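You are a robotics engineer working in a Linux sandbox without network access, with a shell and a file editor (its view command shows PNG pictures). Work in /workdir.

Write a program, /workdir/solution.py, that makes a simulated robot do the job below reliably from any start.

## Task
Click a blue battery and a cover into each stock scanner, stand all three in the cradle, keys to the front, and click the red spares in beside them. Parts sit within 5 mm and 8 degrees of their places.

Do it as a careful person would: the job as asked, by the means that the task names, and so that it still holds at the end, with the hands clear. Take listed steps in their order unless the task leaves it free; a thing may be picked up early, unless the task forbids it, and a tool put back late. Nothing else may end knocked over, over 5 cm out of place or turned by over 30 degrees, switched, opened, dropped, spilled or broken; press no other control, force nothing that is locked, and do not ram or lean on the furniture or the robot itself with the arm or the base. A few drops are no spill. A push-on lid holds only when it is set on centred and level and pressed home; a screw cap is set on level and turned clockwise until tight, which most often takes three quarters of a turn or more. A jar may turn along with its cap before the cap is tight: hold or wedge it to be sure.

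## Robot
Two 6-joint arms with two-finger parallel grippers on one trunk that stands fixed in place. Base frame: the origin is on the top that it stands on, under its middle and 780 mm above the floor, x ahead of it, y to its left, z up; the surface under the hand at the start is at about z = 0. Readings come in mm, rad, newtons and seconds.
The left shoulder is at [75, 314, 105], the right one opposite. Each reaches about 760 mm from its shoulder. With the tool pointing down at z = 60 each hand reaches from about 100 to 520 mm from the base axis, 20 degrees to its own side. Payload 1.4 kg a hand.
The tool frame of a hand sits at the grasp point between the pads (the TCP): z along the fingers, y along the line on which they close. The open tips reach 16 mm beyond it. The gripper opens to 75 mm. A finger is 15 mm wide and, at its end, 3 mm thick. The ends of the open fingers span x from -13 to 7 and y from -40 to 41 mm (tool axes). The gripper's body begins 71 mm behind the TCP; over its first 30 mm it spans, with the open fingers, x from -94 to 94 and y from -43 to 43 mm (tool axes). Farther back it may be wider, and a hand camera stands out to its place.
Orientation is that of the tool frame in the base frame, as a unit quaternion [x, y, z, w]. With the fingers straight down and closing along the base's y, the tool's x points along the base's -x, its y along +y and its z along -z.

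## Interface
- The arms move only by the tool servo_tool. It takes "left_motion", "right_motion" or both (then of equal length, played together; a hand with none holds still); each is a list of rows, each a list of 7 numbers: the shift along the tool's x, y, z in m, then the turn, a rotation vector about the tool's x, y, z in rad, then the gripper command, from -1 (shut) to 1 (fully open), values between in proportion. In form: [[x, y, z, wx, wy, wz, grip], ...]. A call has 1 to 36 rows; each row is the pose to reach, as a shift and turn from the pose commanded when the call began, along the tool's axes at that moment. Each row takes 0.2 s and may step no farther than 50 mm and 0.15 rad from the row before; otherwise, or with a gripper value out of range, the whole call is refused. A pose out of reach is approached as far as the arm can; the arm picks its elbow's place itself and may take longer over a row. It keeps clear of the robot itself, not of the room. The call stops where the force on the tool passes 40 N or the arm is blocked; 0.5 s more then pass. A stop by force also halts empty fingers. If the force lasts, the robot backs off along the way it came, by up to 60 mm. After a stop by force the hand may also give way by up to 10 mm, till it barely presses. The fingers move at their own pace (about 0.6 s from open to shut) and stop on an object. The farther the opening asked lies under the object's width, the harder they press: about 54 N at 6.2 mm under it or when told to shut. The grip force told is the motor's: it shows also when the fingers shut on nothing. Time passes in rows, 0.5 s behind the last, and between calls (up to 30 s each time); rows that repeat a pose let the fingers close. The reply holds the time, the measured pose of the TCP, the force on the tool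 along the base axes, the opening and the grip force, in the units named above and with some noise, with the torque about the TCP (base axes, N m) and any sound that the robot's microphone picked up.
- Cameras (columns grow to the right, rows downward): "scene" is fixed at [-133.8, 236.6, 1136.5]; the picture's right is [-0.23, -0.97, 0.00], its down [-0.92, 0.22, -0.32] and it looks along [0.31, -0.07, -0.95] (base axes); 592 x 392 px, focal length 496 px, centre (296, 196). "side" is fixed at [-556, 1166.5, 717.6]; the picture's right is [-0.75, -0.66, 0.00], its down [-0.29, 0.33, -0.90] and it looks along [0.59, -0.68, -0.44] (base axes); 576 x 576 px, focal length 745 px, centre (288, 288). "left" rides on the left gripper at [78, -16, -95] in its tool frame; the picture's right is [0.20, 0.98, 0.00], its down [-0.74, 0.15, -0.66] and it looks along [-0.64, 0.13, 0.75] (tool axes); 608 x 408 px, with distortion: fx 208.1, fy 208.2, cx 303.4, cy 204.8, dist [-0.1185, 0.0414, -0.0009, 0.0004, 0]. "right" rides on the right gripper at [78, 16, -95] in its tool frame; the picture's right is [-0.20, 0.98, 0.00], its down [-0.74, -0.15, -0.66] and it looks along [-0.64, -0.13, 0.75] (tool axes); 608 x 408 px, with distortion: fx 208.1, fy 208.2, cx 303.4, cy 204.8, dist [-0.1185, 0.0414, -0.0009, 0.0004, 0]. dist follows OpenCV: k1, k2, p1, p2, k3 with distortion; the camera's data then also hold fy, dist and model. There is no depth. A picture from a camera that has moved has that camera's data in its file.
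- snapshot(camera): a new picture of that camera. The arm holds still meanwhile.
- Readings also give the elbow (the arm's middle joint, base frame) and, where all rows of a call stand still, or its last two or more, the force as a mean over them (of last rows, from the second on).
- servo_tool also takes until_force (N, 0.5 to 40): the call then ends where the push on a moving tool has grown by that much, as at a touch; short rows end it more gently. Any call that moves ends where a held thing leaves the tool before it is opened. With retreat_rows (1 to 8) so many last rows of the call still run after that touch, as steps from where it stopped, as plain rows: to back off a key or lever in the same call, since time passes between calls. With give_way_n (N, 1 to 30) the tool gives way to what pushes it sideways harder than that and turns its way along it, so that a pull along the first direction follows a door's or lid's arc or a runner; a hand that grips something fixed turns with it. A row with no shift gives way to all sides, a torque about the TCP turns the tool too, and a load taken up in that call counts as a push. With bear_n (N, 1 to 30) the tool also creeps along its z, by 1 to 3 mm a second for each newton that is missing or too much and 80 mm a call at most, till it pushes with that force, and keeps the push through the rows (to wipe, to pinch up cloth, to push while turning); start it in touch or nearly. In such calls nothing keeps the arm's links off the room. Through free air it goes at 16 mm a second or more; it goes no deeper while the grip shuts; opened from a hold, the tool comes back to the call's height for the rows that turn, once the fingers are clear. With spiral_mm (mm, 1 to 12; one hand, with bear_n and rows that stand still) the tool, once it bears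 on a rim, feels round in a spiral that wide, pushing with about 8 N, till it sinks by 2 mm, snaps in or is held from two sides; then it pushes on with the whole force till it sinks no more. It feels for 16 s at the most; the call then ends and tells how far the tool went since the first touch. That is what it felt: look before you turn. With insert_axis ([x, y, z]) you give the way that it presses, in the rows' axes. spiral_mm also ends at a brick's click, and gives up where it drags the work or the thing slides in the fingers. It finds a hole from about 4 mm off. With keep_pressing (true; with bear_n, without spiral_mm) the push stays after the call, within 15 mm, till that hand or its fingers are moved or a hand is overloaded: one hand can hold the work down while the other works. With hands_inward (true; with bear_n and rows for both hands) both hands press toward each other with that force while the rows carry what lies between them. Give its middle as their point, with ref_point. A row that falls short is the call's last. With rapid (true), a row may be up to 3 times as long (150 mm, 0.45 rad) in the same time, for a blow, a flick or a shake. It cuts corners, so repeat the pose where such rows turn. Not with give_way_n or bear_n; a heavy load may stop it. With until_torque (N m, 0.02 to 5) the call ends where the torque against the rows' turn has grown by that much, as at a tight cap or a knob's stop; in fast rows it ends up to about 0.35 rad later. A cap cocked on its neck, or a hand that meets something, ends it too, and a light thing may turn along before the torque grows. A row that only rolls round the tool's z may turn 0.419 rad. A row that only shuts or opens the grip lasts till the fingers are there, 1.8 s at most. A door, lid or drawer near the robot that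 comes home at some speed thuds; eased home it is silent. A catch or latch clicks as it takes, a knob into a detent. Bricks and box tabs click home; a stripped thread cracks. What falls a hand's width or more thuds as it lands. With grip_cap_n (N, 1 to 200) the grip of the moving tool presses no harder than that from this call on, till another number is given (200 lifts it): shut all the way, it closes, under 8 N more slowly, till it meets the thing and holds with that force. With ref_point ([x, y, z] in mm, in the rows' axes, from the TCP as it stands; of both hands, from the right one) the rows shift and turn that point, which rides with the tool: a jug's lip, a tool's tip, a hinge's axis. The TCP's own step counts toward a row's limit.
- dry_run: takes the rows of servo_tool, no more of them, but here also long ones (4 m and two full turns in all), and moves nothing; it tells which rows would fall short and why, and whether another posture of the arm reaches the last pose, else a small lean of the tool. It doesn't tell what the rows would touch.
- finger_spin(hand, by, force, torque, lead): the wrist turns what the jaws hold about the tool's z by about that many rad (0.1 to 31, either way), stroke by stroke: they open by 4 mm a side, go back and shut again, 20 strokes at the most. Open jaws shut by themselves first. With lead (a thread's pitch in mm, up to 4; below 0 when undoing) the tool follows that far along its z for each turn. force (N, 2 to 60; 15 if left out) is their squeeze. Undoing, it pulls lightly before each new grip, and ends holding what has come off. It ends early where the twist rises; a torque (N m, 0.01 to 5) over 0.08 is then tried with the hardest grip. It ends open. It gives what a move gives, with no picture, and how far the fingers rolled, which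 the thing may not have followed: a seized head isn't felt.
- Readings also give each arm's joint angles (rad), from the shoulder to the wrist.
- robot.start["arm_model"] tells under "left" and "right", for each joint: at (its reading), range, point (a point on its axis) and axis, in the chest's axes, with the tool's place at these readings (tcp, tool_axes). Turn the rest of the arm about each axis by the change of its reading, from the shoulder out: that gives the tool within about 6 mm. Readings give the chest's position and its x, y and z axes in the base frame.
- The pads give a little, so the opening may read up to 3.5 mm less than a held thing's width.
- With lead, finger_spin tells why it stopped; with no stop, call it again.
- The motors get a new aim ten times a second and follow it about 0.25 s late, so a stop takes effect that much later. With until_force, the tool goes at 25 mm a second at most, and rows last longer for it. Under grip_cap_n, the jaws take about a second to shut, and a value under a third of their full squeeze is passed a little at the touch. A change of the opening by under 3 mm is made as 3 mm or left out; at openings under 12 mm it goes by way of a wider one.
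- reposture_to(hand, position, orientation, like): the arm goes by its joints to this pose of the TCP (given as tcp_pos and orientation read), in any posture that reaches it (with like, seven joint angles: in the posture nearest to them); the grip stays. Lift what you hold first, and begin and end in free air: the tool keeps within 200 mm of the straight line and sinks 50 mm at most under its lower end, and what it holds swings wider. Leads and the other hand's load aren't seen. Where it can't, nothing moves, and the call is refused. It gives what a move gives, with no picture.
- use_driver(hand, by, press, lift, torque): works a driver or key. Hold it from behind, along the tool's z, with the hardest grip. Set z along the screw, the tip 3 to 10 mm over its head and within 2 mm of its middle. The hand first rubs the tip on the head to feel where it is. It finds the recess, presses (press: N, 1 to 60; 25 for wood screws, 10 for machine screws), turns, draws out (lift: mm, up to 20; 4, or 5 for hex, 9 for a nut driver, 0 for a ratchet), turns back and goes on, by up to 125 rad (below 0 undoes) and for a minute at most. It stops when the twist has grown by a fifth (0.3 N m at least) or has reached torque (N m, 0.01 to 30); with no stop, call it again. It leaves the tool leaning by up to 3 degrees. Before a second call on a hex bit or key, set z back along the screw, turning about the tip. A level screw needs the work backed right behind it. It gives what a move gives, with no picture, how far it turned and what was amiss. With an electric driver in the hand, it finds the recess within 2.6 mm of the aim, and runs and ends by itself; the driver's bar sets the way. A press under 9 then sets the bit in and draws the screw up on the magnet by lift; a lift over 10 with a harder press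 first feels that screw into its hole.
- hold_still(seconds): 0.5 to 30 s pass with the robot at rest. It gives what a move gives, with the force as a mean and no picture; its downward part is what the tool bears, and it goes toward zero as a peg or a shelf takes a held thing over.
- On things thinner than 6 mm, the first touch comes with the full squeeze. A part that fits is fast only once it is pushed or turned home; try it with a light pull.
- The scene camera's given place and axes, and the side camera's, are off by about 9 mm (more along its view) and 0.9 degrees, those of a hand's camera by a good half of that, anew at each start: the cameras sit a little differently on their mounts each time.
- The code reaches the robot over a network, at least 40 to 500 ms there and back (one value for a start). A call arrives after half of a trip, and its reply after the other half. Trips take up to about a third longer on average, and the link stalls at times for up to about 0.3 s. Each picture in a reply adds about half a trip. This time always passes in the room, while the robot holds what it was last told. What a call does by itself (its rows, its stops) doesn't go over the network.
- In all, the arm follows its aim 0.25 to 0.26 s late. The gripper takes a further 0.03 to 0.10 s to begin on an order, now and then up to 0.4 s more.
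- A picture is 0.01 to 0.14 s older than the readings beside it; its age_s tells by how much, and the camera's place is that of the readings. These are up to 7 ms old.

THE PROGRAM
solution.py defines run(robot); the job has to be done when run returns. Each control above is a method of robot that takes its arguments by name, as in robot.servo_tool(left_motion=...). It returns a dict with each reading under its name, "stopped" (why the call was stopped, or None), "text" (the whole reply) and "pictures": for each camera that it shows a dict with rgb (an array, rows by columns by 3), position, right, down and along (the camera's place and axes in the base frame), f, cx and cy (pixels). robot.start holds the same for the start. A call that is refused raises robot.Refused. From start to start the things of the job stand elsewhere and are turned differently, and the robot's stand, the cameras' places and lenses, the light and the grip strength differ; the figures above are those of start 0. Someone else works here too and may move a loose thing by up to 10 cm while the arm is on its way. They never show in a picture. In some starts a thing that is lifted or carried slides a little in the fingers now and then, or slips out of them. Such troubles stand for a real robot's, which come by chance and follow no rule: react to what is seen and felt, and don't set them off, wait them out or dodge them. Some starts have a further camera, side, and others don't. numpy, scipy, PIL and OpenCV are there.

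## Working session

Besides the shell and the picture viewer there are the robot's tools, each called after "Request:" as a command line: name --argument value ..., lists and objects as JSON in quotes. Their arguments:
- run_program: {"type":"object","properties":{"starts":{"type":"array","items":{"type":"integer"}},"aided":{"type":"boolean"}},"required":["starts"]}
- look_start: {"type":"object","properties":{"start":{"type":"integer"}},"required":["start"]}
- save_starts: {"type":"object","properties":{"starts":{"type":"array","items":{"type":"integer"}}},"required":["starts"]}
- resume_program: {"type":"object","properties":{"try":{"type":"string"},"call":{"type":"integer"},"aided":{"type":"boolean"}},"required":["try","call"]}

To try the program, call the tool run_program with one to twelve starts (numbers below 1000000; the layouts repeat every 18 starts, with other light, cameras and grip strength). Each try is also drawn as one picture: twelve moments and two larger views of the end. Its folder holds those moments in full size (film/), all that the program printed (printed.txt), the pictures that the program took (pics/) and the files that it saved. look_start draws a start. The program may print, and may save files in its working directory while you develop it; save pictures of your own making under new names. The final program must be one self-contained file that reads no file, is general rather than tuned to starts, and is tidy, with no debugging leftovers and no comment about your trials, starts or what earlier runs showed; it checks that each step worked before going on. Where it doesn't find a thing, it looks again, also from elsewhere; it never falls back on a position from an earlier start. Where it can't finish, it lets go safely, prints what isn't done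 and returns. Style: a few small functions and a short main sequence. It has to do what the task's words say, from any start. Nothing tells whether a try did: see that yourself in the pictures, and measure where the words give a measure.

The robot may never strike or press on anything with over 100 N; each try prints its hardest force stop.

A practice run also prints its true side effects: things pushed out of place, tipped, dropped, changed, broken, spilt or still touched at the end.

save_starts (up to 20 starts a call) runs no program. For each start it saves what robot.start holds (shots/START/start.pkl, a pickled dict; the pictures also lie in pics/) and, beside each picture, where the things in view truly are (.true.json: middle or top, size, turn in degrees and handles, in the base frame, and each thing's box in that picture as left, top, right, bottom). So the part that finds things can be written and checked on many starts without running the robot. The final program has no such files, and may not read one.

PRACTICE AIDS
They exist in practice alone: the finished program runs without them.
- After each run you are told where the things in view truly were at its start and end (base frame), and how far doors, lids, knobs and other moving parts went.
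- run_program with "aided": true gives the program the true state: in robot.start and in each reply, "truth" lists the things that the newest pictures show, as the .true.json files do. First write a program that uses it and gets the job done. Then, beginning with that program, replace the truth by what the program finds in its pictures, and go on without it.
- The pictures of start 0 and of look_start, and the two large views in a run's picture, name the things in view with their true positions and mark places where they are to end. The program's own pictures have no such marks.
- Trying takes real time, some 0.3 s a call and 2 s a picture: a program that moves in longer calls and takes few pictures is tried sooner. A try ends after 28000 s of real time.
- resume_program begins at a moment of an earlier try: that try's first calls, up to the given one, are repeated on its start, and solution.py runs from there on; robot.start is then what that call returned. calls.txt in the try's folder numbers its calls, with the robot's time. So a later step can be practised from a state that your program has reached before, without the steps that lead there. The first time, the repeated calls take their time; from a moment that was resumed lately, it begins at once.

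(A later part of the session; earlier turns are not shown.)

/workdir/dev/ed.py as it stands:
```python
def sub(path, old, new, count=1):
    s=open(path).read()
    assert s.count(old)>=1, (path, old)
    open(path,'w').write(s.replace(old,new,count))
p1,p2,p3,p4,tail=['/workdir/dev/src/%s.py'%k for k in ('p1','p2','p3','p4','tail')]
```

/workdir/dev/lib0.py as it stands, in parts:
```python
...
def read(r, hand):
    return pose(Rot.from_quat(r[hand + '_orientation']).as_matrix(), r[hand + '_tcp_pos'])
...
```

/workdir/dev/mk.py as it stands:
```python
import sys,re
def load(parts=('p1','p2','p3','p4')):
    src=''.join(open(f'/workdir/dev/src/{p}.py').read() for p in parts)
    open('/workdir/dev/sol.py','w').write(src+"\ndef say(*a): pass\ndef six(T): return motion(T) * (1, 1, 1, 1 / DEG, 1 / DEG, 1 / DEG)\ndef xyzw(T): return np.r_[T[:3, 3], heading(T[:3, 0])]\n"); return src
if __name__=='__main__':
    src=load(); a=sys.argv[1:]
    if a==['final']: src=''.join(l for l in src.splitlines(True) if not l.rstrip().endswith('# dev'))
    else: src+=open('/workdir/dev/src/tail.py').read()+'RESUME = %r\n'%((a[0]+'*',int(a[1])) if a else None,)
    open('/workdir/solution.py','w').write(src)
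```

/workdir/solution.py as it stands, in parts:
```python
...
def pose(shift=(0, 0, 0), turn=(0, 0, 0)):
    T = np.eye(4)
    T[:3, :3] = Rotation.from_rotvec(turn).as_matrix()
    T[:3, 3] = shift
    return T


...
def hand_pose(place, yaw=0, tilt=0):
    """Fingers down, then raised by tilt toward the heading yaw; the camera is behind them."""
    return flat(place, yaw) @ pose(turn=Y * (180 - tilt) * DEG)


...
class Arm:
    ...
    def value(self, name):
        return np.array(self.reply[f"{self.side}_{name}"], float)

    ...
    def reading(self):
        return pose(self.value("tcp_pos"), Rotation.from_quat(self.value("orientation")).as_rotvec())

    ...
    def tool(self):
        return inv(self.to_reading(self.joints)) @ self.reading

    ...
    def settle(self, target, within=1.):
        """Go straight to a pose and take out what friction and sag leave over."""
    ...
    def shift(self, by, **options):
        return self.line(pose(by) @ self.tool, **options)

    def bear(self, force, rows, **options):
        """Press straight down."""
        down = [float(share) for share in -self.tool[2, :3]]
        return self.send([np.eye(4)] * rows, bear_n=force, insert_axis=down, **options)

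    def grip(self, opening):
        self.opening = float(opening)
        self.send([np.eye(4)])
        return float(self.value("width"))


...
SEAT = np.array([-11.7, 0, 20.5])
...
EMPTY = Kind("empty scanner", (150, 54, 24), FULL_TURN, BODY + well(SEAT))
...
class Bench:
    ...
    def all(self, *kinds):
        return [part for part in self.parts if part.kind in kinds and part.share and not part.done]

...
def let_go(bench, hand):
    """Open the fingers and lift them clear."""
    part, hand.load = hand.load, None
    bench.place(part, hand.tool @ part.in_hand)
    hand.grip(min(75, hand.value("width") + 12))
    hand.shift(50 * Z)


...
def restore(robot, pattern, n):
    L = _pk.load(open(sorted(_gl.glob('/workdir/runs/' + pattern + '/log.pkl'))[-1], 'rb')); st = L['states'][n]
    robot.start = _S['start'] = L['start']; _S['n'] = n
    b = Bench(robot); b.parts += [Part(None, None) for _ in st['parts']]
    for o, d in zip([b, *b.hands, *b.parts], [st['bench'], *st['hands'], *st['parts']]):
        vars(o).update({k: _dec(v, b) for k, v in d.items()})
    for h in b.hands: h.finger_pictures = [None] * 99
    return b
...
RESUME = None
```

Request:
run_program --starts '[6,1,2,3]' --aided true

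```text
start 6: the program ran to its end; ended at 1074 s after 652 calls; force stops 1, the hardest at 46 N; side effects: none; picture: runs/022_start6/film.png
truly, at the start (base frame, mm): stock scanner middle [425.0, 535.0, 21.0], turned -88.0 degrees; stock scanner middle [423.0, 635.0, 21.0], turned -93.0 degrees; stock scanner middle [263.0, 585.0, 21.0], turned -89.0 degrees; scanner battery middle [217.0, -160.0, 15.0], turned -87.0 degrees; scanner battery middle [219.0, -240.0, 15.0], turned -94.0 degrees; scanner battery middle [289.0, -153.0, 15.0], turned 94.0 degrees; spare battery middle [301.0, -240.0, 18.0], turned -92.0 degrees; spare battery middle [381.0, -160.0, 18.0], turned -85.0 degrees; battery cover middle [381.0, -245.0, 17.0], turned -90.0 degrees; battery cover middle [467.0, -162.0, 17.0], turned -90.0 degrees; battery cover middle [469.0, -245.0, 17.0], turned -90.0 degrees; rubber stamp middle [250.0, -320.0, 39.0], turned -90.0 degrees; price checker middle [612.0, -345.0, 104.0], turned -90.0 degrees; block of goods-in forms middle [265.0, -460.0, 5.0], turned -90.0 degrees; scanner cradle middle [243.0, 270.0, 30.0], turned -90.0 degrees; shampoo bottle middle [655.0, -181.0, 160.0], turned -88.0 degrees
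truly, at the end (base frame, mm): stock scanner middle [250.0, 329.0, 95.0], turned -90.0 degrees; stock scanner middle [246.0, 255.0, 95.0], turned -90.0 degrees; stock scanner middle [250.0, 404.0, 95.0], turned -90.0 degrees; scanner battery middle [265.0, 404.0, 106.0], turned 90.0 degrees; scanner battery middle [265.0, 329.0, 106.0], turned -90.0 degrees; spare battery middle [243.0, 182.0, 30.0], turned -90.0 degrees; spare battery middle [243.0, 120.0, 30.0], turned 90.0 degrees; battery cover middle [267.0, 329.0, 106.0], turned 90.0 degrees; battery cover middle [262.0, 255.0, 107.0], turned 90.0 degrees; battery cover middle [267.0, 404.0, 106.0], turned 90.0 degrees; rubber stamp middle [250.0, -320.0, 39.0], turned -90.0 degrees; block of goods-in forms middle [265.0, -460.0, 5.0], turned -90.0 degrees; scanner cradle middle [243.0, 270.0, 30.0], turned -90.0 degrees; price checker switch middle [610.0, -338.0, 210.0], slid to 0.0 (shut 0.0, open 14.0); price checker middle [612.0, -345.0, 104.0], turned -90.0 degrees; lab beaker middle [395.0, 725.0, 48.0], turned -180.0 degrees
truly, parts that move: kitchen scale tare button slides from 0 (shut) to 2 (open) mm: -0 at the start, -0 to -0 on the way, -0 at the end; flip lid turns from 0 (shut) to 165 (open) degrees: 0 at the start, 0 to 0 on the way, 0 at the end; flip lid turns from 0 (shut) to 165 (open) degrees: 0 at the start, 0 to 0 on the way, 0 at the end; flip lid turns from 0 (shut) to 165 (open) degrees: 0 at the start, 0 to 0 on the way, 0 at the end; flip lid turns from 0 (shut) to 165 (open) degrees: 0 at the start, 0 to 0 on the way, 0 at the end; price checker switch slides from 0 (shut) to 14 (open) mm: 0 at the start, 0 to 0 on the way, 0 at the end
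blue battery [ 218. -248.] on 0 True 6
blue battery [ 219. -169.] on 1 True 14
blue battery [ 291. -165.] on 2 True 6
cover [ 377. -259.] on 0 False 30
cover [ 377. -259.] on 1 False 30
cover [ 377. -259.] on 2 True 14
cover [ 467. -262.] on 0 False 30
cover [ 467. -262.] on 1 False 30
fit: the cover does not click
cover [ 467. -262.] on 0 True 22
cover [ 468. -179.] on 1 True 6
red spare [211. -17.] on 3 True 14
add_spare: the red spare is not in the fingers
red spare [385. -58.] on 3 True 22
not done: []

start 1: the program ran to its end; ended at 1055 s after 647 calls; force stops 0; side effects: none; picture: runs/022_start1/film.png
truly, at the start (base frame, mm): stock scanner middle [425.0, 485.0, 21.0], turned -88.0 degrees; stock scanner middle [423.0, 585.0, 21.0], turned -93.0 degrees; stock scanner middle [207.0, 516.0, 21.0], turned 53.0 degrees; scanner battery middle [217.0, -210.0, 15.0], turned -87.0 degrees; scanner battery middle [219.0, -290.0, 15.0], turned -94.0 degrees; scanner battery middle [281.0, -229.0, 15.0], turned 8.0 degrees; spare battery middle [301.0, -290.0, 18.0], turned -92.0 degrees; spare battery middle [381.0, -210.0, 18.0], turned -85.0 degrees; battery cover middle [381.0, -295.0, 17.0], turned -90.0 degrees; battery cover middle [467.0, -212.0, 17.0], turned -90.0 degrees; battery cover middle [469.0, -295.0, 17.0], turned -90.0 degrees; scanner cradle middle [243.0, 220.0, 30.0], turned -90.0 degrees; leaflet middle [430.0, 224.0, 133.0], turned -89.0 degrees; kit board middle [345.0, 150.0, 4.0], turned -90.0 degrees; rubber stamp middle [250.0, -370.0, 39.0], turned -90.0 degrees; price checker middle [612.0, -395.0, 104.0], turned -90.0 degrees
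truly, at the end (base frame, mm): stock scanner middle [250.0, 280.0, 95.0], turned -90.0 degrees; stock scanner middle [244.0, 207.0, 95.0], turned -90.0 degrees; stock scanner middle [250.0, 356.0, 95.0], turned -90.0 degrees; scanner battery middle [265.0, 280.0, 106.0], turned 90.0 degrees; scanner battery middle [265.0, 356.0, 106.0], turned 90.0 degrees; scanner battery middle [259.0, 207.0, 107.0], turned 90.0 degrees; spare battery middle [242.0, 133.0, 30.0], turned -91.0 degrees; spare battery middle [242.0, 71.0, 30.0], turned -90.0 degrees; battery cover middle [267.0, 280.0, 106.0], turned 90.0 degrees; battery cover middle [261.0, 207.0, 107.0], turned 90.0 degrees; battery cover middle [267.0, 356.0, 106.0], turned 90.0 degrees; rubber stamp middle [250.0, -370.0, 39.0], turned -90.0 degrees; block of goods-in forms middle [265.0, -510.0, 5.0], turned -90.0 degrees; lab beaker middle [395.0, 675.0, 48.0], turned -180.0 degrees; scanner cradle middle [242.0, 221.0, 30.0], turned -90.0 degrees; hair towel middle [72.0, 828.0, 29.0], its own corners [[170.0, 885.0, 3.0], [51.0, 802.0, 5.0], [-33.0, 891.0, 3.0], [194.0, 818.0, 9.0]], 19% lying open
truly, parts that move: price checker switch slides from 0 (shut) to 14 (open) mm: 0 at the start, 0 to 0 on the way, 0 at the end; kitchen scale tare button slides from 0 (shut) to 2 (open) mm: -0 at the start, -0 to -0 on the way, -0 at the end; flip lid turns from 0 (shut) to 165 (open) degrees: 0 at the start, 0 to 0 on the way, 0 at the end
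blue battery [ 220. -289.] on 0 True 6
blue battery [ 218. -208.] on 1 True 6
blue battery [ 280. -228.] on 2 True 6
cover [ 380. -294.] on 0 False 30
cover [ 380. -294.] on 1 True 14
cover [ 469. -296.] on 0 True 22
cover [ 467. -212.] on 2 True 6
red spare [203. -63.] on 3 False 30
red spare [203. -63.] on 3 False 30
add_spare: the red spare does not click
red spare [203. -63.] on 3 True 14
red spare [ 382. -210.] on 3 True 6
not done: []

start 2: the program ran to its end; ended at 1214 s after 596 calls; force stops 0; side effects: none; picture: runs/022_start2/film.png
truly, at the start (base frame, mm): stock scanner middle [425.0, 535.0, 21.0], turned -88.0 degrees; stock scanner middle [400.0, 636.0, 21.0], turned -89.0 degrees; stock scanner middle [252.0, 602.0, 21.0], turned -4.0 degrees; scanner battery middle [229.0, -144.0, 15.0], turned 19.0 degrees; scanner battery middle [219.0, -240.0, 15.0], turned -94.0 degrees; scanner battery middle [299.0, -160.0, 15.0], turned -88.0 degrees; spare battery middle [301.0, -240.0, 18.0], turned -92.0 degrees; spare battery middle [381.0, -160.0, 18.0], turned -85.0 degrees; battery cover middle [381.0, -245.0, 17.0], turned -90.0 degrees; battery cover middle [486.0, -162.0, 17.0], turned 119.0 degrees; battery cover middle [469.0, -245.0, 17.0], turned -90.0 degrees; rubber stamp middle [250.0, -320.0, 39.0], turned -90.0 degrees; price checker middle [612.0, -345.0, 104.0], turned -90.0 degrees; block of goods-in forms middle [265.0, -460.0, 5.0], turned -90.0 degrees; scanner cradle middle [243.0, 270.0, 30.0], turned -90.0 degrees; ticket printer switch middle [525.0, -524.0, 103.0], slid to 0.0 (shut 0.0, open 14.0)
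truly, at the end (base frame, mm): stock scanner middle [169.0, 126.0, 28.0], turned -140.0 degrees; stock scanner middle [245.0, 330.0, 95.0], turned -90.0 degrees; stock scanner middle [250.0, 405.0, 95.0], turned -90.0 degrees; scanner battery middle [259.0, 330.0, 107.0], turned 90.0 degrees; scanner battery middle [265.0, 405.0, 106.0], turned 90.0 degrees; spare battery middle [301.0, -240.0, 18.0], turned -92.0 degrees; spare battery middle [381.0, -160.0, 18.0], turned -85.0 degrees; battery cover middle [158.0, 135.0, 42.0], turned 40.0 degrees; battery cover middle [261.0, 330.0, 107.0], turned -90.0 degrees; battery cover middle [267.0, 405.0, 106.0], turned 90.0 degrees; rubber stamp middle [250.0, -320.0, 39.0], turned -90.0 degrees; block of goods-in forms middle [265.0, -460.0, 5.0], turned -90.0 degrees; scanner cradle middle [243.0, 270.0, 30.0], turned -90.0 degrees; price checker switch middle [610.0, -338.0, 210.0], slid to 0.0 (shut 0.0, open 14.0); price checker middle [612.0, -345.0, 104.0], turned -90.0 degrees; lab beaker middle [395.0, 725.0, 48.0], turned -180.0 degrees
truly, parts that move: ticket printer switch slides from 0 (shut) to 14 (open) mm: 0 at the start, 0 to 0 on the way, 0 at the end; price checker switch slides from 0 (shut) to 14 (open) mm: 0 at the start, 0 to 0 on the way, 0 at the end; flip lid turns from 0 (shut) to 165 (open) degrees: -0 at the start, -0 to -0 on the way, -0 at the end; flip lid turns from 0 (shut) to 165 (open) degrees: -0 at the start, -0 to -0 on the way, -0 at the end; flip lid turns from 0 (shut) to 165 (open) degrees: -0 at the start, -0 to -0 on the way, -0 at the end; kitchen scale tare button slides from 0 (shut) to 2 (open) mm: -0 at the start, -0 to -0 on the way, -0 at the end; flip lid turns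 from 0 (shut) to 165 (open) degrees: 0 at the start, 0 to 0 on the way, 0 at the end; flip lid turns from 0 (shut) to 165 (open) degrees: 0 at the start, 0 to 0 on the way, 0 at the end
blue battery [ 219. -242.] on 0 True 14
blue battery [ 226. -144.] on 1 True 14
blue battery [ 298. -162.] on 4 True 22
cover [ 378. -248.] on 0 False 30
cover [ 378. -248.] on 1 False 30
cover [ 378. -248.] on 4 True 22
cover [ 467. -249.] on 0 True 14
cover [ 484. -166.] on 1 True 6
stand: the upright scanner is not in the fingers
stand: no scanner with cover is to be seen
stand: no scanner with cover is to be seen
stand: no scanner with cover is to be seen
stand: no scanner with cover is to be seen
stand: no scanner with cover is to be seen
not done: ['stand', 'add_spare', 'add_spare']

start 3: the program ran to its end; ended at 1061 s after 458 calls; force stops 0; side effects: none; picture: runs/022_start3/film.png
truly, at the start (base frame, mm): stock scanner middle [425.0, 535.0, 21.0], turned -88.0 degrees; stock scanner middle [423.0, 635.0, 21.0], turned -93.0 degrees; stock scanner middle [263.0, 585.0, 21.0], turned -89.0 degrees; scanner battery middle [217.0, -160.0, 15.0], turned -87.0 degrees; scanner battery middle [219.0, -240.0, 15.0], turned -94.0 degrees; scanner battery middle [299.0, -160.0, 15.0], turned -88.0 degrees; spare battery middle [301.0, -240.0, 18.0], turned -92.0 degrees; spare battery middle [381.0, -160.0, 18.0], turned -85.0 degrees; battery cover middle [381.0, -245.0, 17.0], turned -90.0 degrees; battery cover middle [467.0, -162.0, 17.0], turned -90.0 degrees; battery cover middle [469.0, -245.0, 17.0], turned -90.0 degrees; rubber stamp middle [250.0, -320.0, 39.0], turned -90.0 degrees; price checker middle [612.0, -345.0, 104.0], turned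 -90.0 degrees; scanner cradle middle [243.0, 270.0, 30.0], turned -90.0 degrees; block of goods-in forms middle [265.0, -460.0, 5.0], turned -90.0 degrees; ticket printer switch middle [525.0, -524.0, 103.0], slid to 0.0 (shut 0.0, open 14.0)
truly, at the end (base frame, mm): stock scanner middle [290.0, -7.0, 21.0], turned -179.0 degrees; stock scanner middle [122.0, -3.0, 13.0], turned -177.0 degrees; stock scanner middle [218.0, -7.0, 21.0], turned 180.0 degrees; scanner battery middle [217.0, -160.0, 15.0], turned -87.0 degrees; scanner battery middle [221.0, -236.0, 15.0], turned -93.0 degrees; scanner battery middle [299.0, -160.0, 15.0], turned -88.0 degrees; spare battery middle [301.0, -240.0, 18.0], turned -92.0 degrees; spare battery middle [381.0, -160.0, 18.0], turned -85.0 degrees; battery cover middle [381.0, -245.0, 17.0], turned -90.0 degrees; battery cover middle [467.0, -162.0, 17.0], turned -90.0 degrees; battery cover middle [469.0, -245.0, 17.0], turned -90.0 degrees; rubber stamp middle [250.0, -320.0, 39.0], turned -90.0 degrees; block of goods-in forms middle [265.0, -460.0, 5.0], turned -90.0 degrees; scanner cradle middle [243.0, 270.0, 30.0], turned -90.0 degrees; lab beaker middle [395.0, 725.0, 48.0], turned -180.0 degrees; price checker switch middle [610.0, -338.0, 210.0], slid to 0.0 (shut 0.0, open 14.0)
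truly, parts that move: ticket printer switch slides from 0 (shut) to 14 (open) mm: 0 at the start, 0 to 0 on the way, 0 at the end; price checker switch slides from 0 (shut) to 14 (open) mm: 0 at the start, 0 to 0 on the way, 0 at the end; kitchen scale tare button slides from 0 (shut) to 2 (open) mm: -0 at the start, -0 to -0 on the way, -0 at the end; flip lid turns from 0 (shut) to 165 (open) degrees: 0 at the start, 0 to 0 on the way, 0 at the end; flip lid turns from 0 (shut) to 165 (open) degrees: 0 at the start, 0 to 0 on the way, 0 at the end; flip lid turns from 0 (shut) to 165 (open) degrees: 0 at the start, 0 to 0 on the way, 0 at the end; flip lid turns from 0 (shut) to 165 (open) degrees: 0 at the start, 0 to 0 on the way, 0 at the end; top drawer unit drawer slides from 0 (shut) to 455 (open) mm: 0 at the start, 0 to 0 on the way, 0 at the end
blue battery [ 216. -241.] on 0 False 30
blue battery [ 216. -241.] on 1 False 30
blue battery [ 216. -241.] on 2 False 30
fit: the blue battery does not click
blue battery [ 216. -241.] on 0 False 30
blue battery [ 216. -241.] on 1 False 30
blue battery [ 216. -241.] on 2 False 30
fit: the blue battery does not click
blue battery [ 216. -241.] on 0 False 30
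blue battery [ 216. -241.] on 1 False 30
blue battery [ 216. -241.] on 2 False 30
fit: the blue battery does not click
blue battery [ 216. -241.] on 0 False 30
blue battery [ 216. -241.] on 1 False 30
blue battery [ 216. -241.] on 2 False 30
fit: the blue battery does not click
blue battery [ 216. -241.] on 0 False 30
blue battery [ 216. -241.] on 1 False 30
blue battery [ 216. -241.] on 2 False 30
fit: the blue battery does not click
not done: ['fit', 'fit', 'fit', 'fit', 'fit', 'fit', 'stand', 'stand', 'stand', 'add_spare', 'add_spare']
```

```bash
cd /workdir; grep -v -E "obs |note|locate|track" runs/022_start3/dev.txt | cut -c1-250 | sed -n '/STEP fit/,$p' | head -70
```

```text
[113] STEP fit
[124]     right t=257 {'until_force': 12} p [219.1, -237.8, 28.1] F [0.0, -0.5, 1.1] w 45.0 | 
[125] grasp blue battery [  0.    0.   23.5   0.  180.    0. ] [0.4 0.6 0.2 0.  0.3 0. ]
[127] inhand blue battery 0.96 [-0.3  0.9 -1.  -0.5 -0.3 -0.1] 1.00 [-0.8  1.1 -0.4 -0.6  0.1 -0. ]
[129] inhand blue battery 1.00 [-0.3  1.  -1.1 -0.4 -0.3 -0.1] 0.97 [-0.7  0.8 -0.5 -1.1 -0.  -0.6]
[131] inhand blue battery 0.73 [-0.1  0.9 -1.8 -0.1  0.2 -0.1] 0.76 [-0.6  1.  -1.2 -0.2  0.8 -0.1]
[133] inhand blue battery 0.78 [-0.2  0.9 -1.1 -0.5 -0.4  0.3] 0.77 [-0.6  1.1 -0.5 -0.3 -0.2  0.3]
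[133] TRUE blue battery true-est [-0.1 -0.3  0.6] tilt 1 dyaw 0 est [ 0.3  0.7 20.9 -0.2 -0.3  0.2]
[137] inhand blue battery 0.75 [-0.1  1.  -1.3 -0.4 -0.2  0.1] 0.84 [-0.9  0.5 -0.4 -1.7  0.3 -1.3]
[137] TRUE blue battery true-est [ 0.1 -0.2  1.1] tilt 0 dyaw 0 est [-0.7 -1.2  8.4 -0.2  0.3 -0.2]
[138] over [-0.5  0.1  7.9  0.1  0.  -0.3]
[139]     right t=278 {'until_force': 6} p [213.7, 11.6, 53.8] F [0.0, -0.4, -0.8] w 33.1 | stopped in row 2 (right hand): TOUCH
[139] touch [ 1.2 -0.5  0.4 -0.1 -0.4  0.1]
[140]     right t=281 {'bear_n': 14, 'insert_axis': [-0.0013627498132931252, -0.0035097401374853364, 0.9999929122934402]} p [213.7, 11.3, 52.1] F [-0.3, 0.0, 13.5] w 33.1 | 
[140] pressed [ 1.  -0.5 -1.3 -0.3 -0.6 -0. ]
[141]     right t=298 {'bear_n': 10, 'insert_axis': [0.0018657816212513088, -0.0008155792594014421, 0.9999979268425593], 'spiral_mm': 3} p [214.8, 11.5, 52.5] F [-1.0, -1.6, 6.8] w 33.1 | the right tool went since the first touch: [-0.1, 0.3, 0.3]
[141] spiral [ 0.7 -1.3 -0.8  0.3  0.7 -1. ]
[142]     right t=301 {'bear_n': 22, 'insert_axis': [-0.02146409582955186, -0.011024976750046043, 0.9997088288486214]} p [214.4, 11.2, 50.8] F [-2.2, 1.3, 22.8] w 33.1 | 
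[142] pressed [ 0.4 -1.1 -2.4  0.1  0.6 -0.5]
[143]     right t=304 {'bear_n': 30, 'insert_axis': [-0.01984359182286455, -0.006809857510313917, 0.9997799046311441]} p [213.4, 9.0, 47.1] F [-1.4, 1.9, 30.3] w 33.1 | 
[143] pressed [-2.   0.1 -6.1  0.3  1.  -0.5]
[147] inhand blue battery 0.94 [-0.3  0.9 -1.2 -0.2 -0.2 -0.4] 0.94 [-0.7  1.  -0.6 -0.2  0.1 -0.3]
[153] inhand blue battery 0.79 [-0.3  0.9 -1.1 -0.2 -0.2 -0.1] 0.92 [-1.2  0.7  0.1 -1.3  0.5 -1.5]
[153] TRUE blue battery true-est [0.2 0.2 0.7] tilt 0 dyaw 1 est [-0.5 -1.8 20.8 -0.2  0.1  0.3]
[155] inhand blue battery 0.80 [-0.1  1.  -1.3 -0.4 -0.2  0.1] 0.81 [-1.1  0.6 -0.1 -1.4  0.5 -1.5]
[155] TRUE blue battery true-est [ 0.6 -0.1  1.3] tilt 0 dyaw 1 est [-1.1 -1.2  9.2 -0.6 -0.3 -0.1]
[158] over [ 0.3  0.1  8.   0.1 -0.1  0.1]
[159]     right t=323 {'until_force': 6} p [287.2, 11.4, 53.4] F [-0.3, -1.2, -1.0] w 33.1 | stopped in row 2 (right hand): TOUCH
[159] touch [ 0.4 -0.1  1.1 -0.2 -0.2 -0.1]
[160]     right t=326 {'bear_n': 14, 'insert_axis': [-0.004678313882765932, -0.002687636202493453, 0.9999854448895041]} p [287.9, 11.0, 50.8] F [-0.1, 1.0, 13.3] w 33.1 | 
[160] pressed [ 0.  -1.  -1.5 -0.8 -0.2 -0.2]
[161]     right t=343 {'bear_n': 10, 'insert_axis': [-0.0042474081138609366, 0.008592490771468689, 0.999954063258237], 'spiral_mm': 3} p [287.6, 11.5, 51.4] F [-1.6, -1.2, 6.5] w 33.1 | the right tool went since the first touch: [-0.1, 0.1, 0.2]
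[161] spiral [-0.  -0.8 -0.7 -0.7  1.2 -0.2]
[162]     right t=346 {'bear_n': 22, 'insert_axis': [-0.029683894433806063, 0.00669856963738144, 0.9995368905528483]} p [287.2, 11.1, 49.5] F [-0.9, 1.1, 21.4] w 33.1 | 
[162] pressed [-0.4 -0.4 -2.6 -0.7  1.2 -0.2]
[163]     right t=349 {'bear_n': 30, 'insert_axis': [-0.02967118990641846, 0.00667434848201752, 0.9995374297953423]} p [285.7, 10.0, 46.0] F [0.7, 1.7, 30.0] w 33.1 | 
[163] pressed [-1.6  1.2 -6.1 -0.5  1.4 -0. ]
[167] inhand blue battery 0.92 [-0.2  0.9 -1.4 -0.4  0.  -0.3] 0.94 [-0.8  0.9 -0.8 -0.6  0.5 -0.4]
[171] inhand blue battery 0.75 [-0.2  0.8 -1.6 -0.6  0.2 -0.1] 0.72 [-0.8  0.7 -1.  -1.2  0.9 -0.5]
[171] TRUE blue battery true-est [ 0.6 -0.   1.3] tilt 0 dyaw 1 est [-0.2 -1.1 19.2 -0.5  0.6  0.3]
[174] inhand blue battery 0.79 [-0.2  0.9 -1.2 -0.4 -0.2  0. ] 0.78 [-0.8  0.5 -0.5 -1.5  0.2 -1.1]
[174] TRUE blue battery true-est [0.2 0.5 0.6] tilt 1 dyaw 0 est [-0.4 -0.5  9.9 -0.  -0.6  0.2]
[175] over [-0.1 -0.   7.5  0.1 -0.1  0.3]
[176]     right t=366 {'until_force': 6} p [126.8, 10.5, 46.8] F [-0.6, -0.2, 1.0] w 33.0 | stopped in row 2 (right hand): TOUCH
[176] touch [ 0.3  0.8  0.4 -0.2 -0.2  0.3]
[177]     right t=369 {'bear_n': 14, 'insert_axis': [-0.005414932063985494, -0.0034888957740442468, 0.9999792528432899]} p [127.2, 10.4, 45.9] F [-0.4, 0.7, 13.2] w 33.0 | 
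[177] pressed [ 0.3  0.4 -0.5 -0.4 -0.2  0.2]
[178]     right t=386 {'bear_n': 10, 'insert_axis': [-0.0038005104666276055, 0.0006121479723424349, 0.9999925906700786], 'spiral_mm': 3} p [124.8, 11.2, 46.5] F [1.9, -0.4, 6.7] w 33.0 | the right tool went since the first touch: [-1.1, 0.3, 0.3]
[178] spiral [ 0.7  2.3  0.3 -1.   1.1  0.1]
[179]     right t=389 {'bear_n': 22, 'insert_axis': [-0.02668484628789488, 0.011780546130533209, 0.9995744783213806]} p [124.1, 11.2, 45.3] F [3.2, 0.0, 18.9] w 33.0 | 
[179] pressed [ 0.7  3.  -0.9 -1.1  1.2  0.3]
[180]     right t=392 {'bear_n': 30, 'insert_axis': [-0.028195370267836174, 0.013094174619480953, 0.9995166650369056]} p [123.7, 8.9, 42.8] F [4.0, 1.9, 29.8] w 33.0 | 
[180] pressed [-1.6  3.4 -3.3 -1.   1.2  0.5]
[182] TROUBLE the blue battery does not click
[183] STEP fit
[186] inhand blue battery 0.94 [-0.2  0.8 -1.1 -0.4 -0.2 -0.4] 0.89 [-0.6  0.6 -0.6 -1.1  0.1 -1. ]
[190] inhand blue battery 0.81 [-0.1  0.7 -1.9 -0.6  0.3 -0.1] 0.75 [-0.6  0.6 -1.4 -1.1  1.  -0.3]
[190] TRUE blue battery true-est [ 0.9 -0.3  3.4] tilt 0 dyaw 1 est [ 0.  -0.3 17.1 -0.3  1.5  0.2]
[196] inhand blue battery 0.79 [-0.1  1.  -1.3 -0.4 -0.2  0. ] 0.77 [-0.4  0.5 -1.  -1.5 -0.  -0.8]
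[196] TRUE blue battery true-est [ 0.9 -0.   0.8] tilt 2 dyaw 0 est [-0.7 -1.  10.7  0.  -1.1  0.1]
[198] over [-0.1 -0.   8.5  0.2  0.1  0. ]
[199]     right t=415 {'until_force': 6} p [214.8, 9.4, 57.1] F [-0.3, -1.2, -0.1] w 33.0 | stopped in row 1 (right hand): TOUCH
[199] touch [-1.1 -0.8  4.1 -0.4  0.5  0. ]
[200]     right t=432 {'bear_n': 8, 'insert_axis': [-0.017394610490681126, 0.000279273275910013, 0.9998486633147624], 'spiral_mm': 4} p [216.8, 8.3, 52.8] F [-1.3, 2.9, 7.1] w 33.0 | the right tool went since the first touch: [0.8, -0.2, -3.2]
[200] spiral [-1.6 -2.5 -0.5 -0.3 -1.3 -0.2]
[201]     right t=435 {'bear_n': 14, 'insert_axis': [0.013768021514968006, -0.0014183540005749346, 0.9999042103399182]} p [216.8, 8.3, 52.1] F [-1.5, 3.1, 14.3] w 33.0 | 
[201] pressed [-1.6 -2.6 -1.2 -0.4 -1.4 -0.2]
[202]     right t=452 {'bear_n': 10, 'insert_axis': [0.016851272882092046, 0.0014285560766730215, 0.9998569866884923], 'spiral_mm': 3} p [214.4, 9.7, 52.5] F [0.7, 0.8, 8.3] w 33.0 | the right tool went since the first touch: [-0.3, 0.0, 0.0]
[202] spiral [-0.6 -0.8 -0.6 -1.1 -0.2  0.4]
[203]     right t=455 {'bear_n': 22, 'insert_axis': [-0.00526115972358533, 0.014038811506918656, 0.9998876096691262]} p [214.1, 9.5, 51.3] F [1.3, 2.8, 21.4] w 33.0 | 
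```

View /workdir/runs/022_start6/film.png

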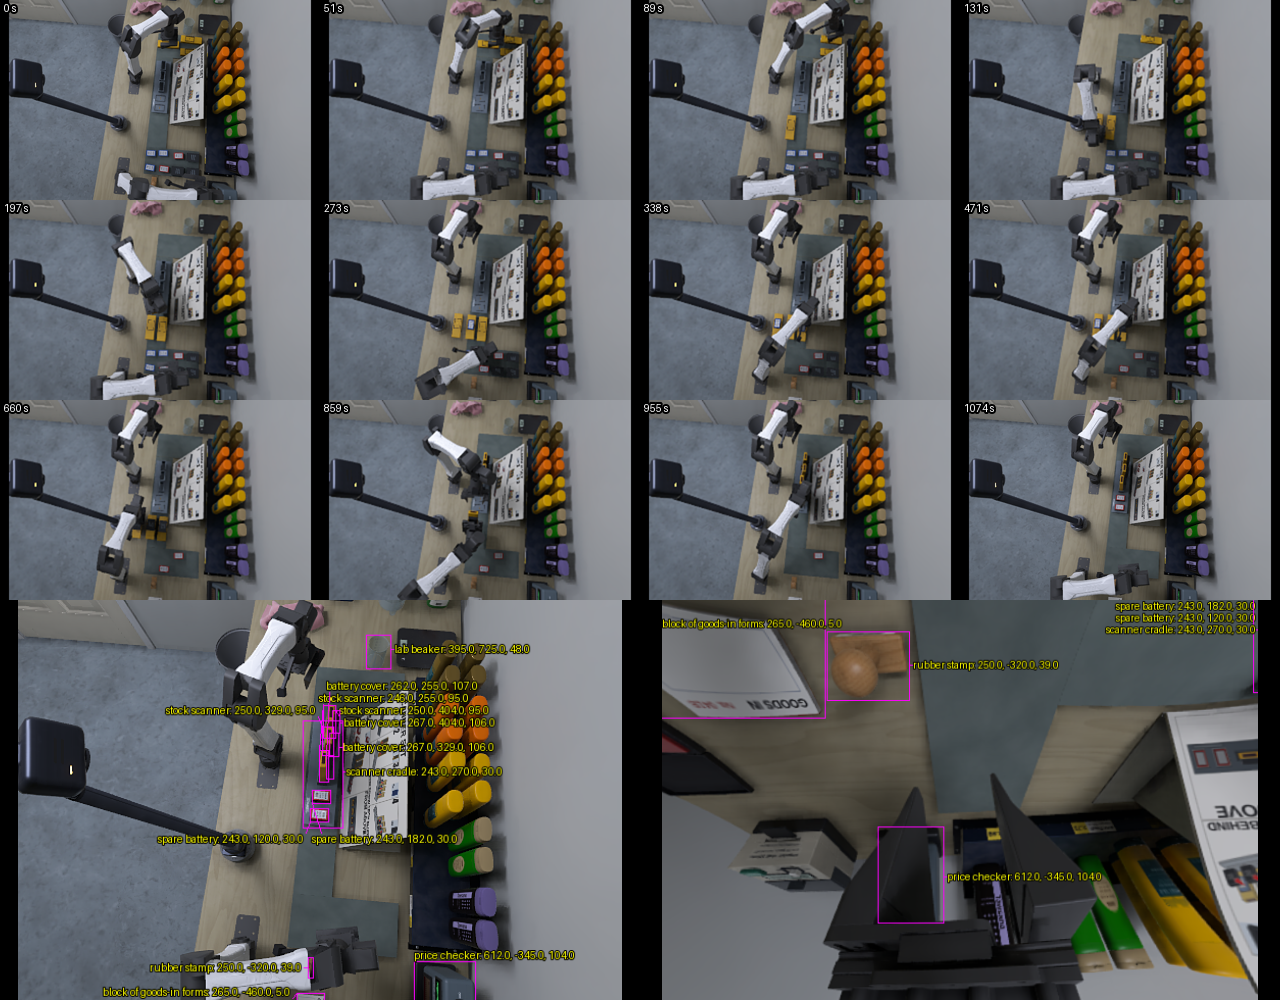

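```bash
cd /workdir/dev; python3 - <<'EOF'
from ed import *
sub('mk.py',"    open('/workdir/solution.py','w').write(src)","    if len(a)>2: src+=open('/workdir/dev/'+a[2]).read()\n    open('/workdir/solution.py','w').write(src)")
EOF
cat > exp.py <<'EOF'
def _main(robot):
    b = restore(robot, *RESUME); h = b.right; host = b.all(EMPTY)[0]
    def show(tag):
        robot.snapshot(camera='right')
        print(tag, h.clicks, h.reading[:3, 3], h.value('ft_force'), [(t['centre'], t['yaw'], t['tilt'], t['foot_top_z']) for t in _S['truth'] if ('scanner battery' == t['name'] or 'stock' in t['name']) and abs(t['centre'][0] - 215) < 30 and abs(t['centre'][1]) < 40])
    show('touch')
    h.bear(14, 12); show('14')
    h.bear(30, 12); show('30')
    h.bear(30, 24); show('30 long')
    h.shift(13 * Z); show('relieved')
    let_go(b, h); show('free')
    h.grip(0)
    h.settle(host.pose @ pose(SEAT) @ hand_pose((0, 0, 14 + 16 + 8), 0 if h.tool[0, 0] * host.pose[0, 0] + h.tool[1, 0] * host.pose[1, 0] < 0 else 180))
    h.shift(-16 * Z, until_force=5); show('tip touch')
    for f in (10, 15, 20, 25, 30):
        h.bear(f, 12); show('tips %d' % f)
        if h.clicks: break
    h.shift(50 * Z); show('end')
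EOF
python3 mk.py 022_start3 139 exp.py
```

```text
(no output)
```

Request:
resume_program --try "022_start3" --call 139 --aided true

```text
start 3: the program ran to its end; ended at 308 s after 21 calls; force stops 0; side effects: none; picture: runs/023_start3/film.png
truly, at the start (base frame, mm): stock scanner middle [425.0, 535.0, 21.0], turned -88.0 degrees; stock scanner middle [423.0, 635.0, 21.0], turned -93.0 degrees; stock scanner middle [263.0, 585.0, 21.0], turned -89.0 degrees; scanner battery middle [217.0, -160.0, 15.0], turned -87.0 degrees; scanner battery middle [219.0, -240.0, 15.0], turned -94.0 degrees; scanner battery middle [299.0, -160.0, 15.0], turned -88.0 degrees; spare battery middle [301.0, -240.0, 18.0], turned -92.0 degrees; spare battery middle [381.0, -160.0, 18.0], turned -85.0 degrees; battery cover middle [381.0, -245.0, 17.0], turned -90.0 degrees; battery cover middle [467.0, -162.0, 17.0], turned -90.0 degrees; battery cover middle [469.0, -245.0, 17.0], turned -90.0 degrees; rubber stamp middle [250.0, -320.0, 39.0], turned -90.0 degrees; price checker middle [612.0, -345.0, 104.0], turned -90.0 degrees; scanner cradle middle [243.0, 270.0, 30.0], turned -90.0 degrees; block of goods-in forms middle [265.0, -460.0, 5.0], turned -90.0 degrees; ticket printer switch middle [525.0, -524.0, 103.0], slid to 0.0 (shut 0.0, open 14.0)
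truly, at the end (base frame, mm): stock scanner middle [287.0, -9.0, 21.0], turned -180.0 degrees; stock scanner middle [130.0, -11.0, 13.0], turned 180.0 degrees; stock scanner middle [214.0, -10.0, 21.0], turned -180.0 degrees; scanner battery middle [217.0, -160.0, 15.0], turned -87.0 degrees; scanner battery middle [214.0, 2.0, 35.0], turned 0.0 degrees; scanner battery middle [299.0, -160.0, 15.0], turned -88.0 degrees; spare battery middle [301.0, -240.0, 18.0], turned -92.0 degrees; spare battery middle [381.0, -160.0, 18.0], turned -85.0 degrees; battery cover middle [381.0, -245.0, 17.0], turned -90.0 degrees; battery cover middle [467.0, -162.0, 17.0], turned -90.0 degrees; battery cover middle [469.0, -245.0, 17.0], turned -90.0 degrees; kit board middle [345.0, 200.0, 4.0], turned -90.0 degrees; scanner cradle middle [243.0, 270.0, 30.0], turned -90.0 degrees; leaflet middle [419.0, 240.0, 133.0], turned -88.0 degrees; lab beaker middle [395.0, 725.0, 48.0], turned -180.0 degrees; rubber stamp middle [250.0, -320.0, 39.0], turned -90.0 degrees
truly, parts that move: ticket printer switch slides from 0 (shut) to 14 (open) mm: 0 at the start, 0 to 0 on the way, 0 at the end; flip lid turns from 0 (shut) to 165 (open) degrees: 0 at the start, 0 to 0 on the way, 0 at the end; flip lid turns from 0 (shut) to 165 (open) degrees: 0 at the start, 0 to 0 on the way, 0 at the end; flip lid turns from 0 (shut) to 165 (open) degrees: 0 at the start, 0 to 0 on the way, 0 at the end; flip lid turns from 0 (shut) to 165 (open) degrees: 0 at the start, 0 to 0 on the way, 0 at the end; top drawer unit drawer slides from 0 (shut) to 455 (open) mm: 0 at the start, 0 to 0 on the way, 0 at the end
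touch 0 [213.7  11.6  53.8] [ 0.  -0.4 -0.8] [([215.0, -10.0, 21.0], -180.0, 0, [8.0, 33.0]), ([215.0, 2.0, 37.0], 0.0, 0, [30.0, 44.0])]
14 0 [213.7  11.5  52. ] [ 0.   0.8 14.7] [([215.0, -10.0, 21.0], -180.0, 0, [8.0, 33.0]), ([215.0, 2.0, 36.0], 0.0, 1, [29.0, 44.0])]
30 0 [212.3   9.7  48.9] [ 1.   3.8 29. ] [([215.0, -10.0, 21.0], -180.0, 0, [8.0, 33.0]), ([215.0, 2.0, 36.0], 0.0, 1, [29.0, 44.0])]
30 long 0 [212.3   9.5  48.8] [ 0.3  2.9 29.7] [([214.0, -10.0, 21.0], -180.0, 0, [8.0, 33.0]), ([215.0, 2.0, 36.0], 0.0, 1, [29.0, 44.0])]
relieved 0 [213.6  11.1  52.2] [ 0.6 -1.2  8.2] [([214.0, -10.0, 21.0], -180.0, 0, [8.0, 33.0]), ([215.0, 2.0, 36.0], 0.0, 1, [29.0, 44.0])]
free 0 [215.2   9.9  97.4] [-0.3  0.  -0.8] [([214.0, -10.0, 21.0], -180.0, 0, [8.0, 33.0]), ([214.0, 2.0, 36.0], 0.0, 0, [29.0, 43.0])]
tip touch 1 [213.   12.2  64.2] [ 0.2 -1.3 -0.3] [([214.0, -10.0, 21.0], -180.0, 0, [8.0, 33.0]), ([214.0, 2.0, 35.0], 0.0, 0, [28.0, 42.0])]
tips 10 1 [213.1  11.4  61.7] [-0.3  1.5 10. ] [([214.0, -10.0, 21.0], -180.0, 0, [8.0, 33.0]), ([214.0, 2.0, 35.0], 0.0, 0, [28.0, 42.0])]
end 1 [213.6  11.  107.1] [ 0.7  0.2 -0.2] [([214.0, -10.0, 21.0], -180.0, 0, [8.0, 33.0]), ([214.0, 2.0, 35.0], 0.0, 0, [28.0, 42.0])]
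```

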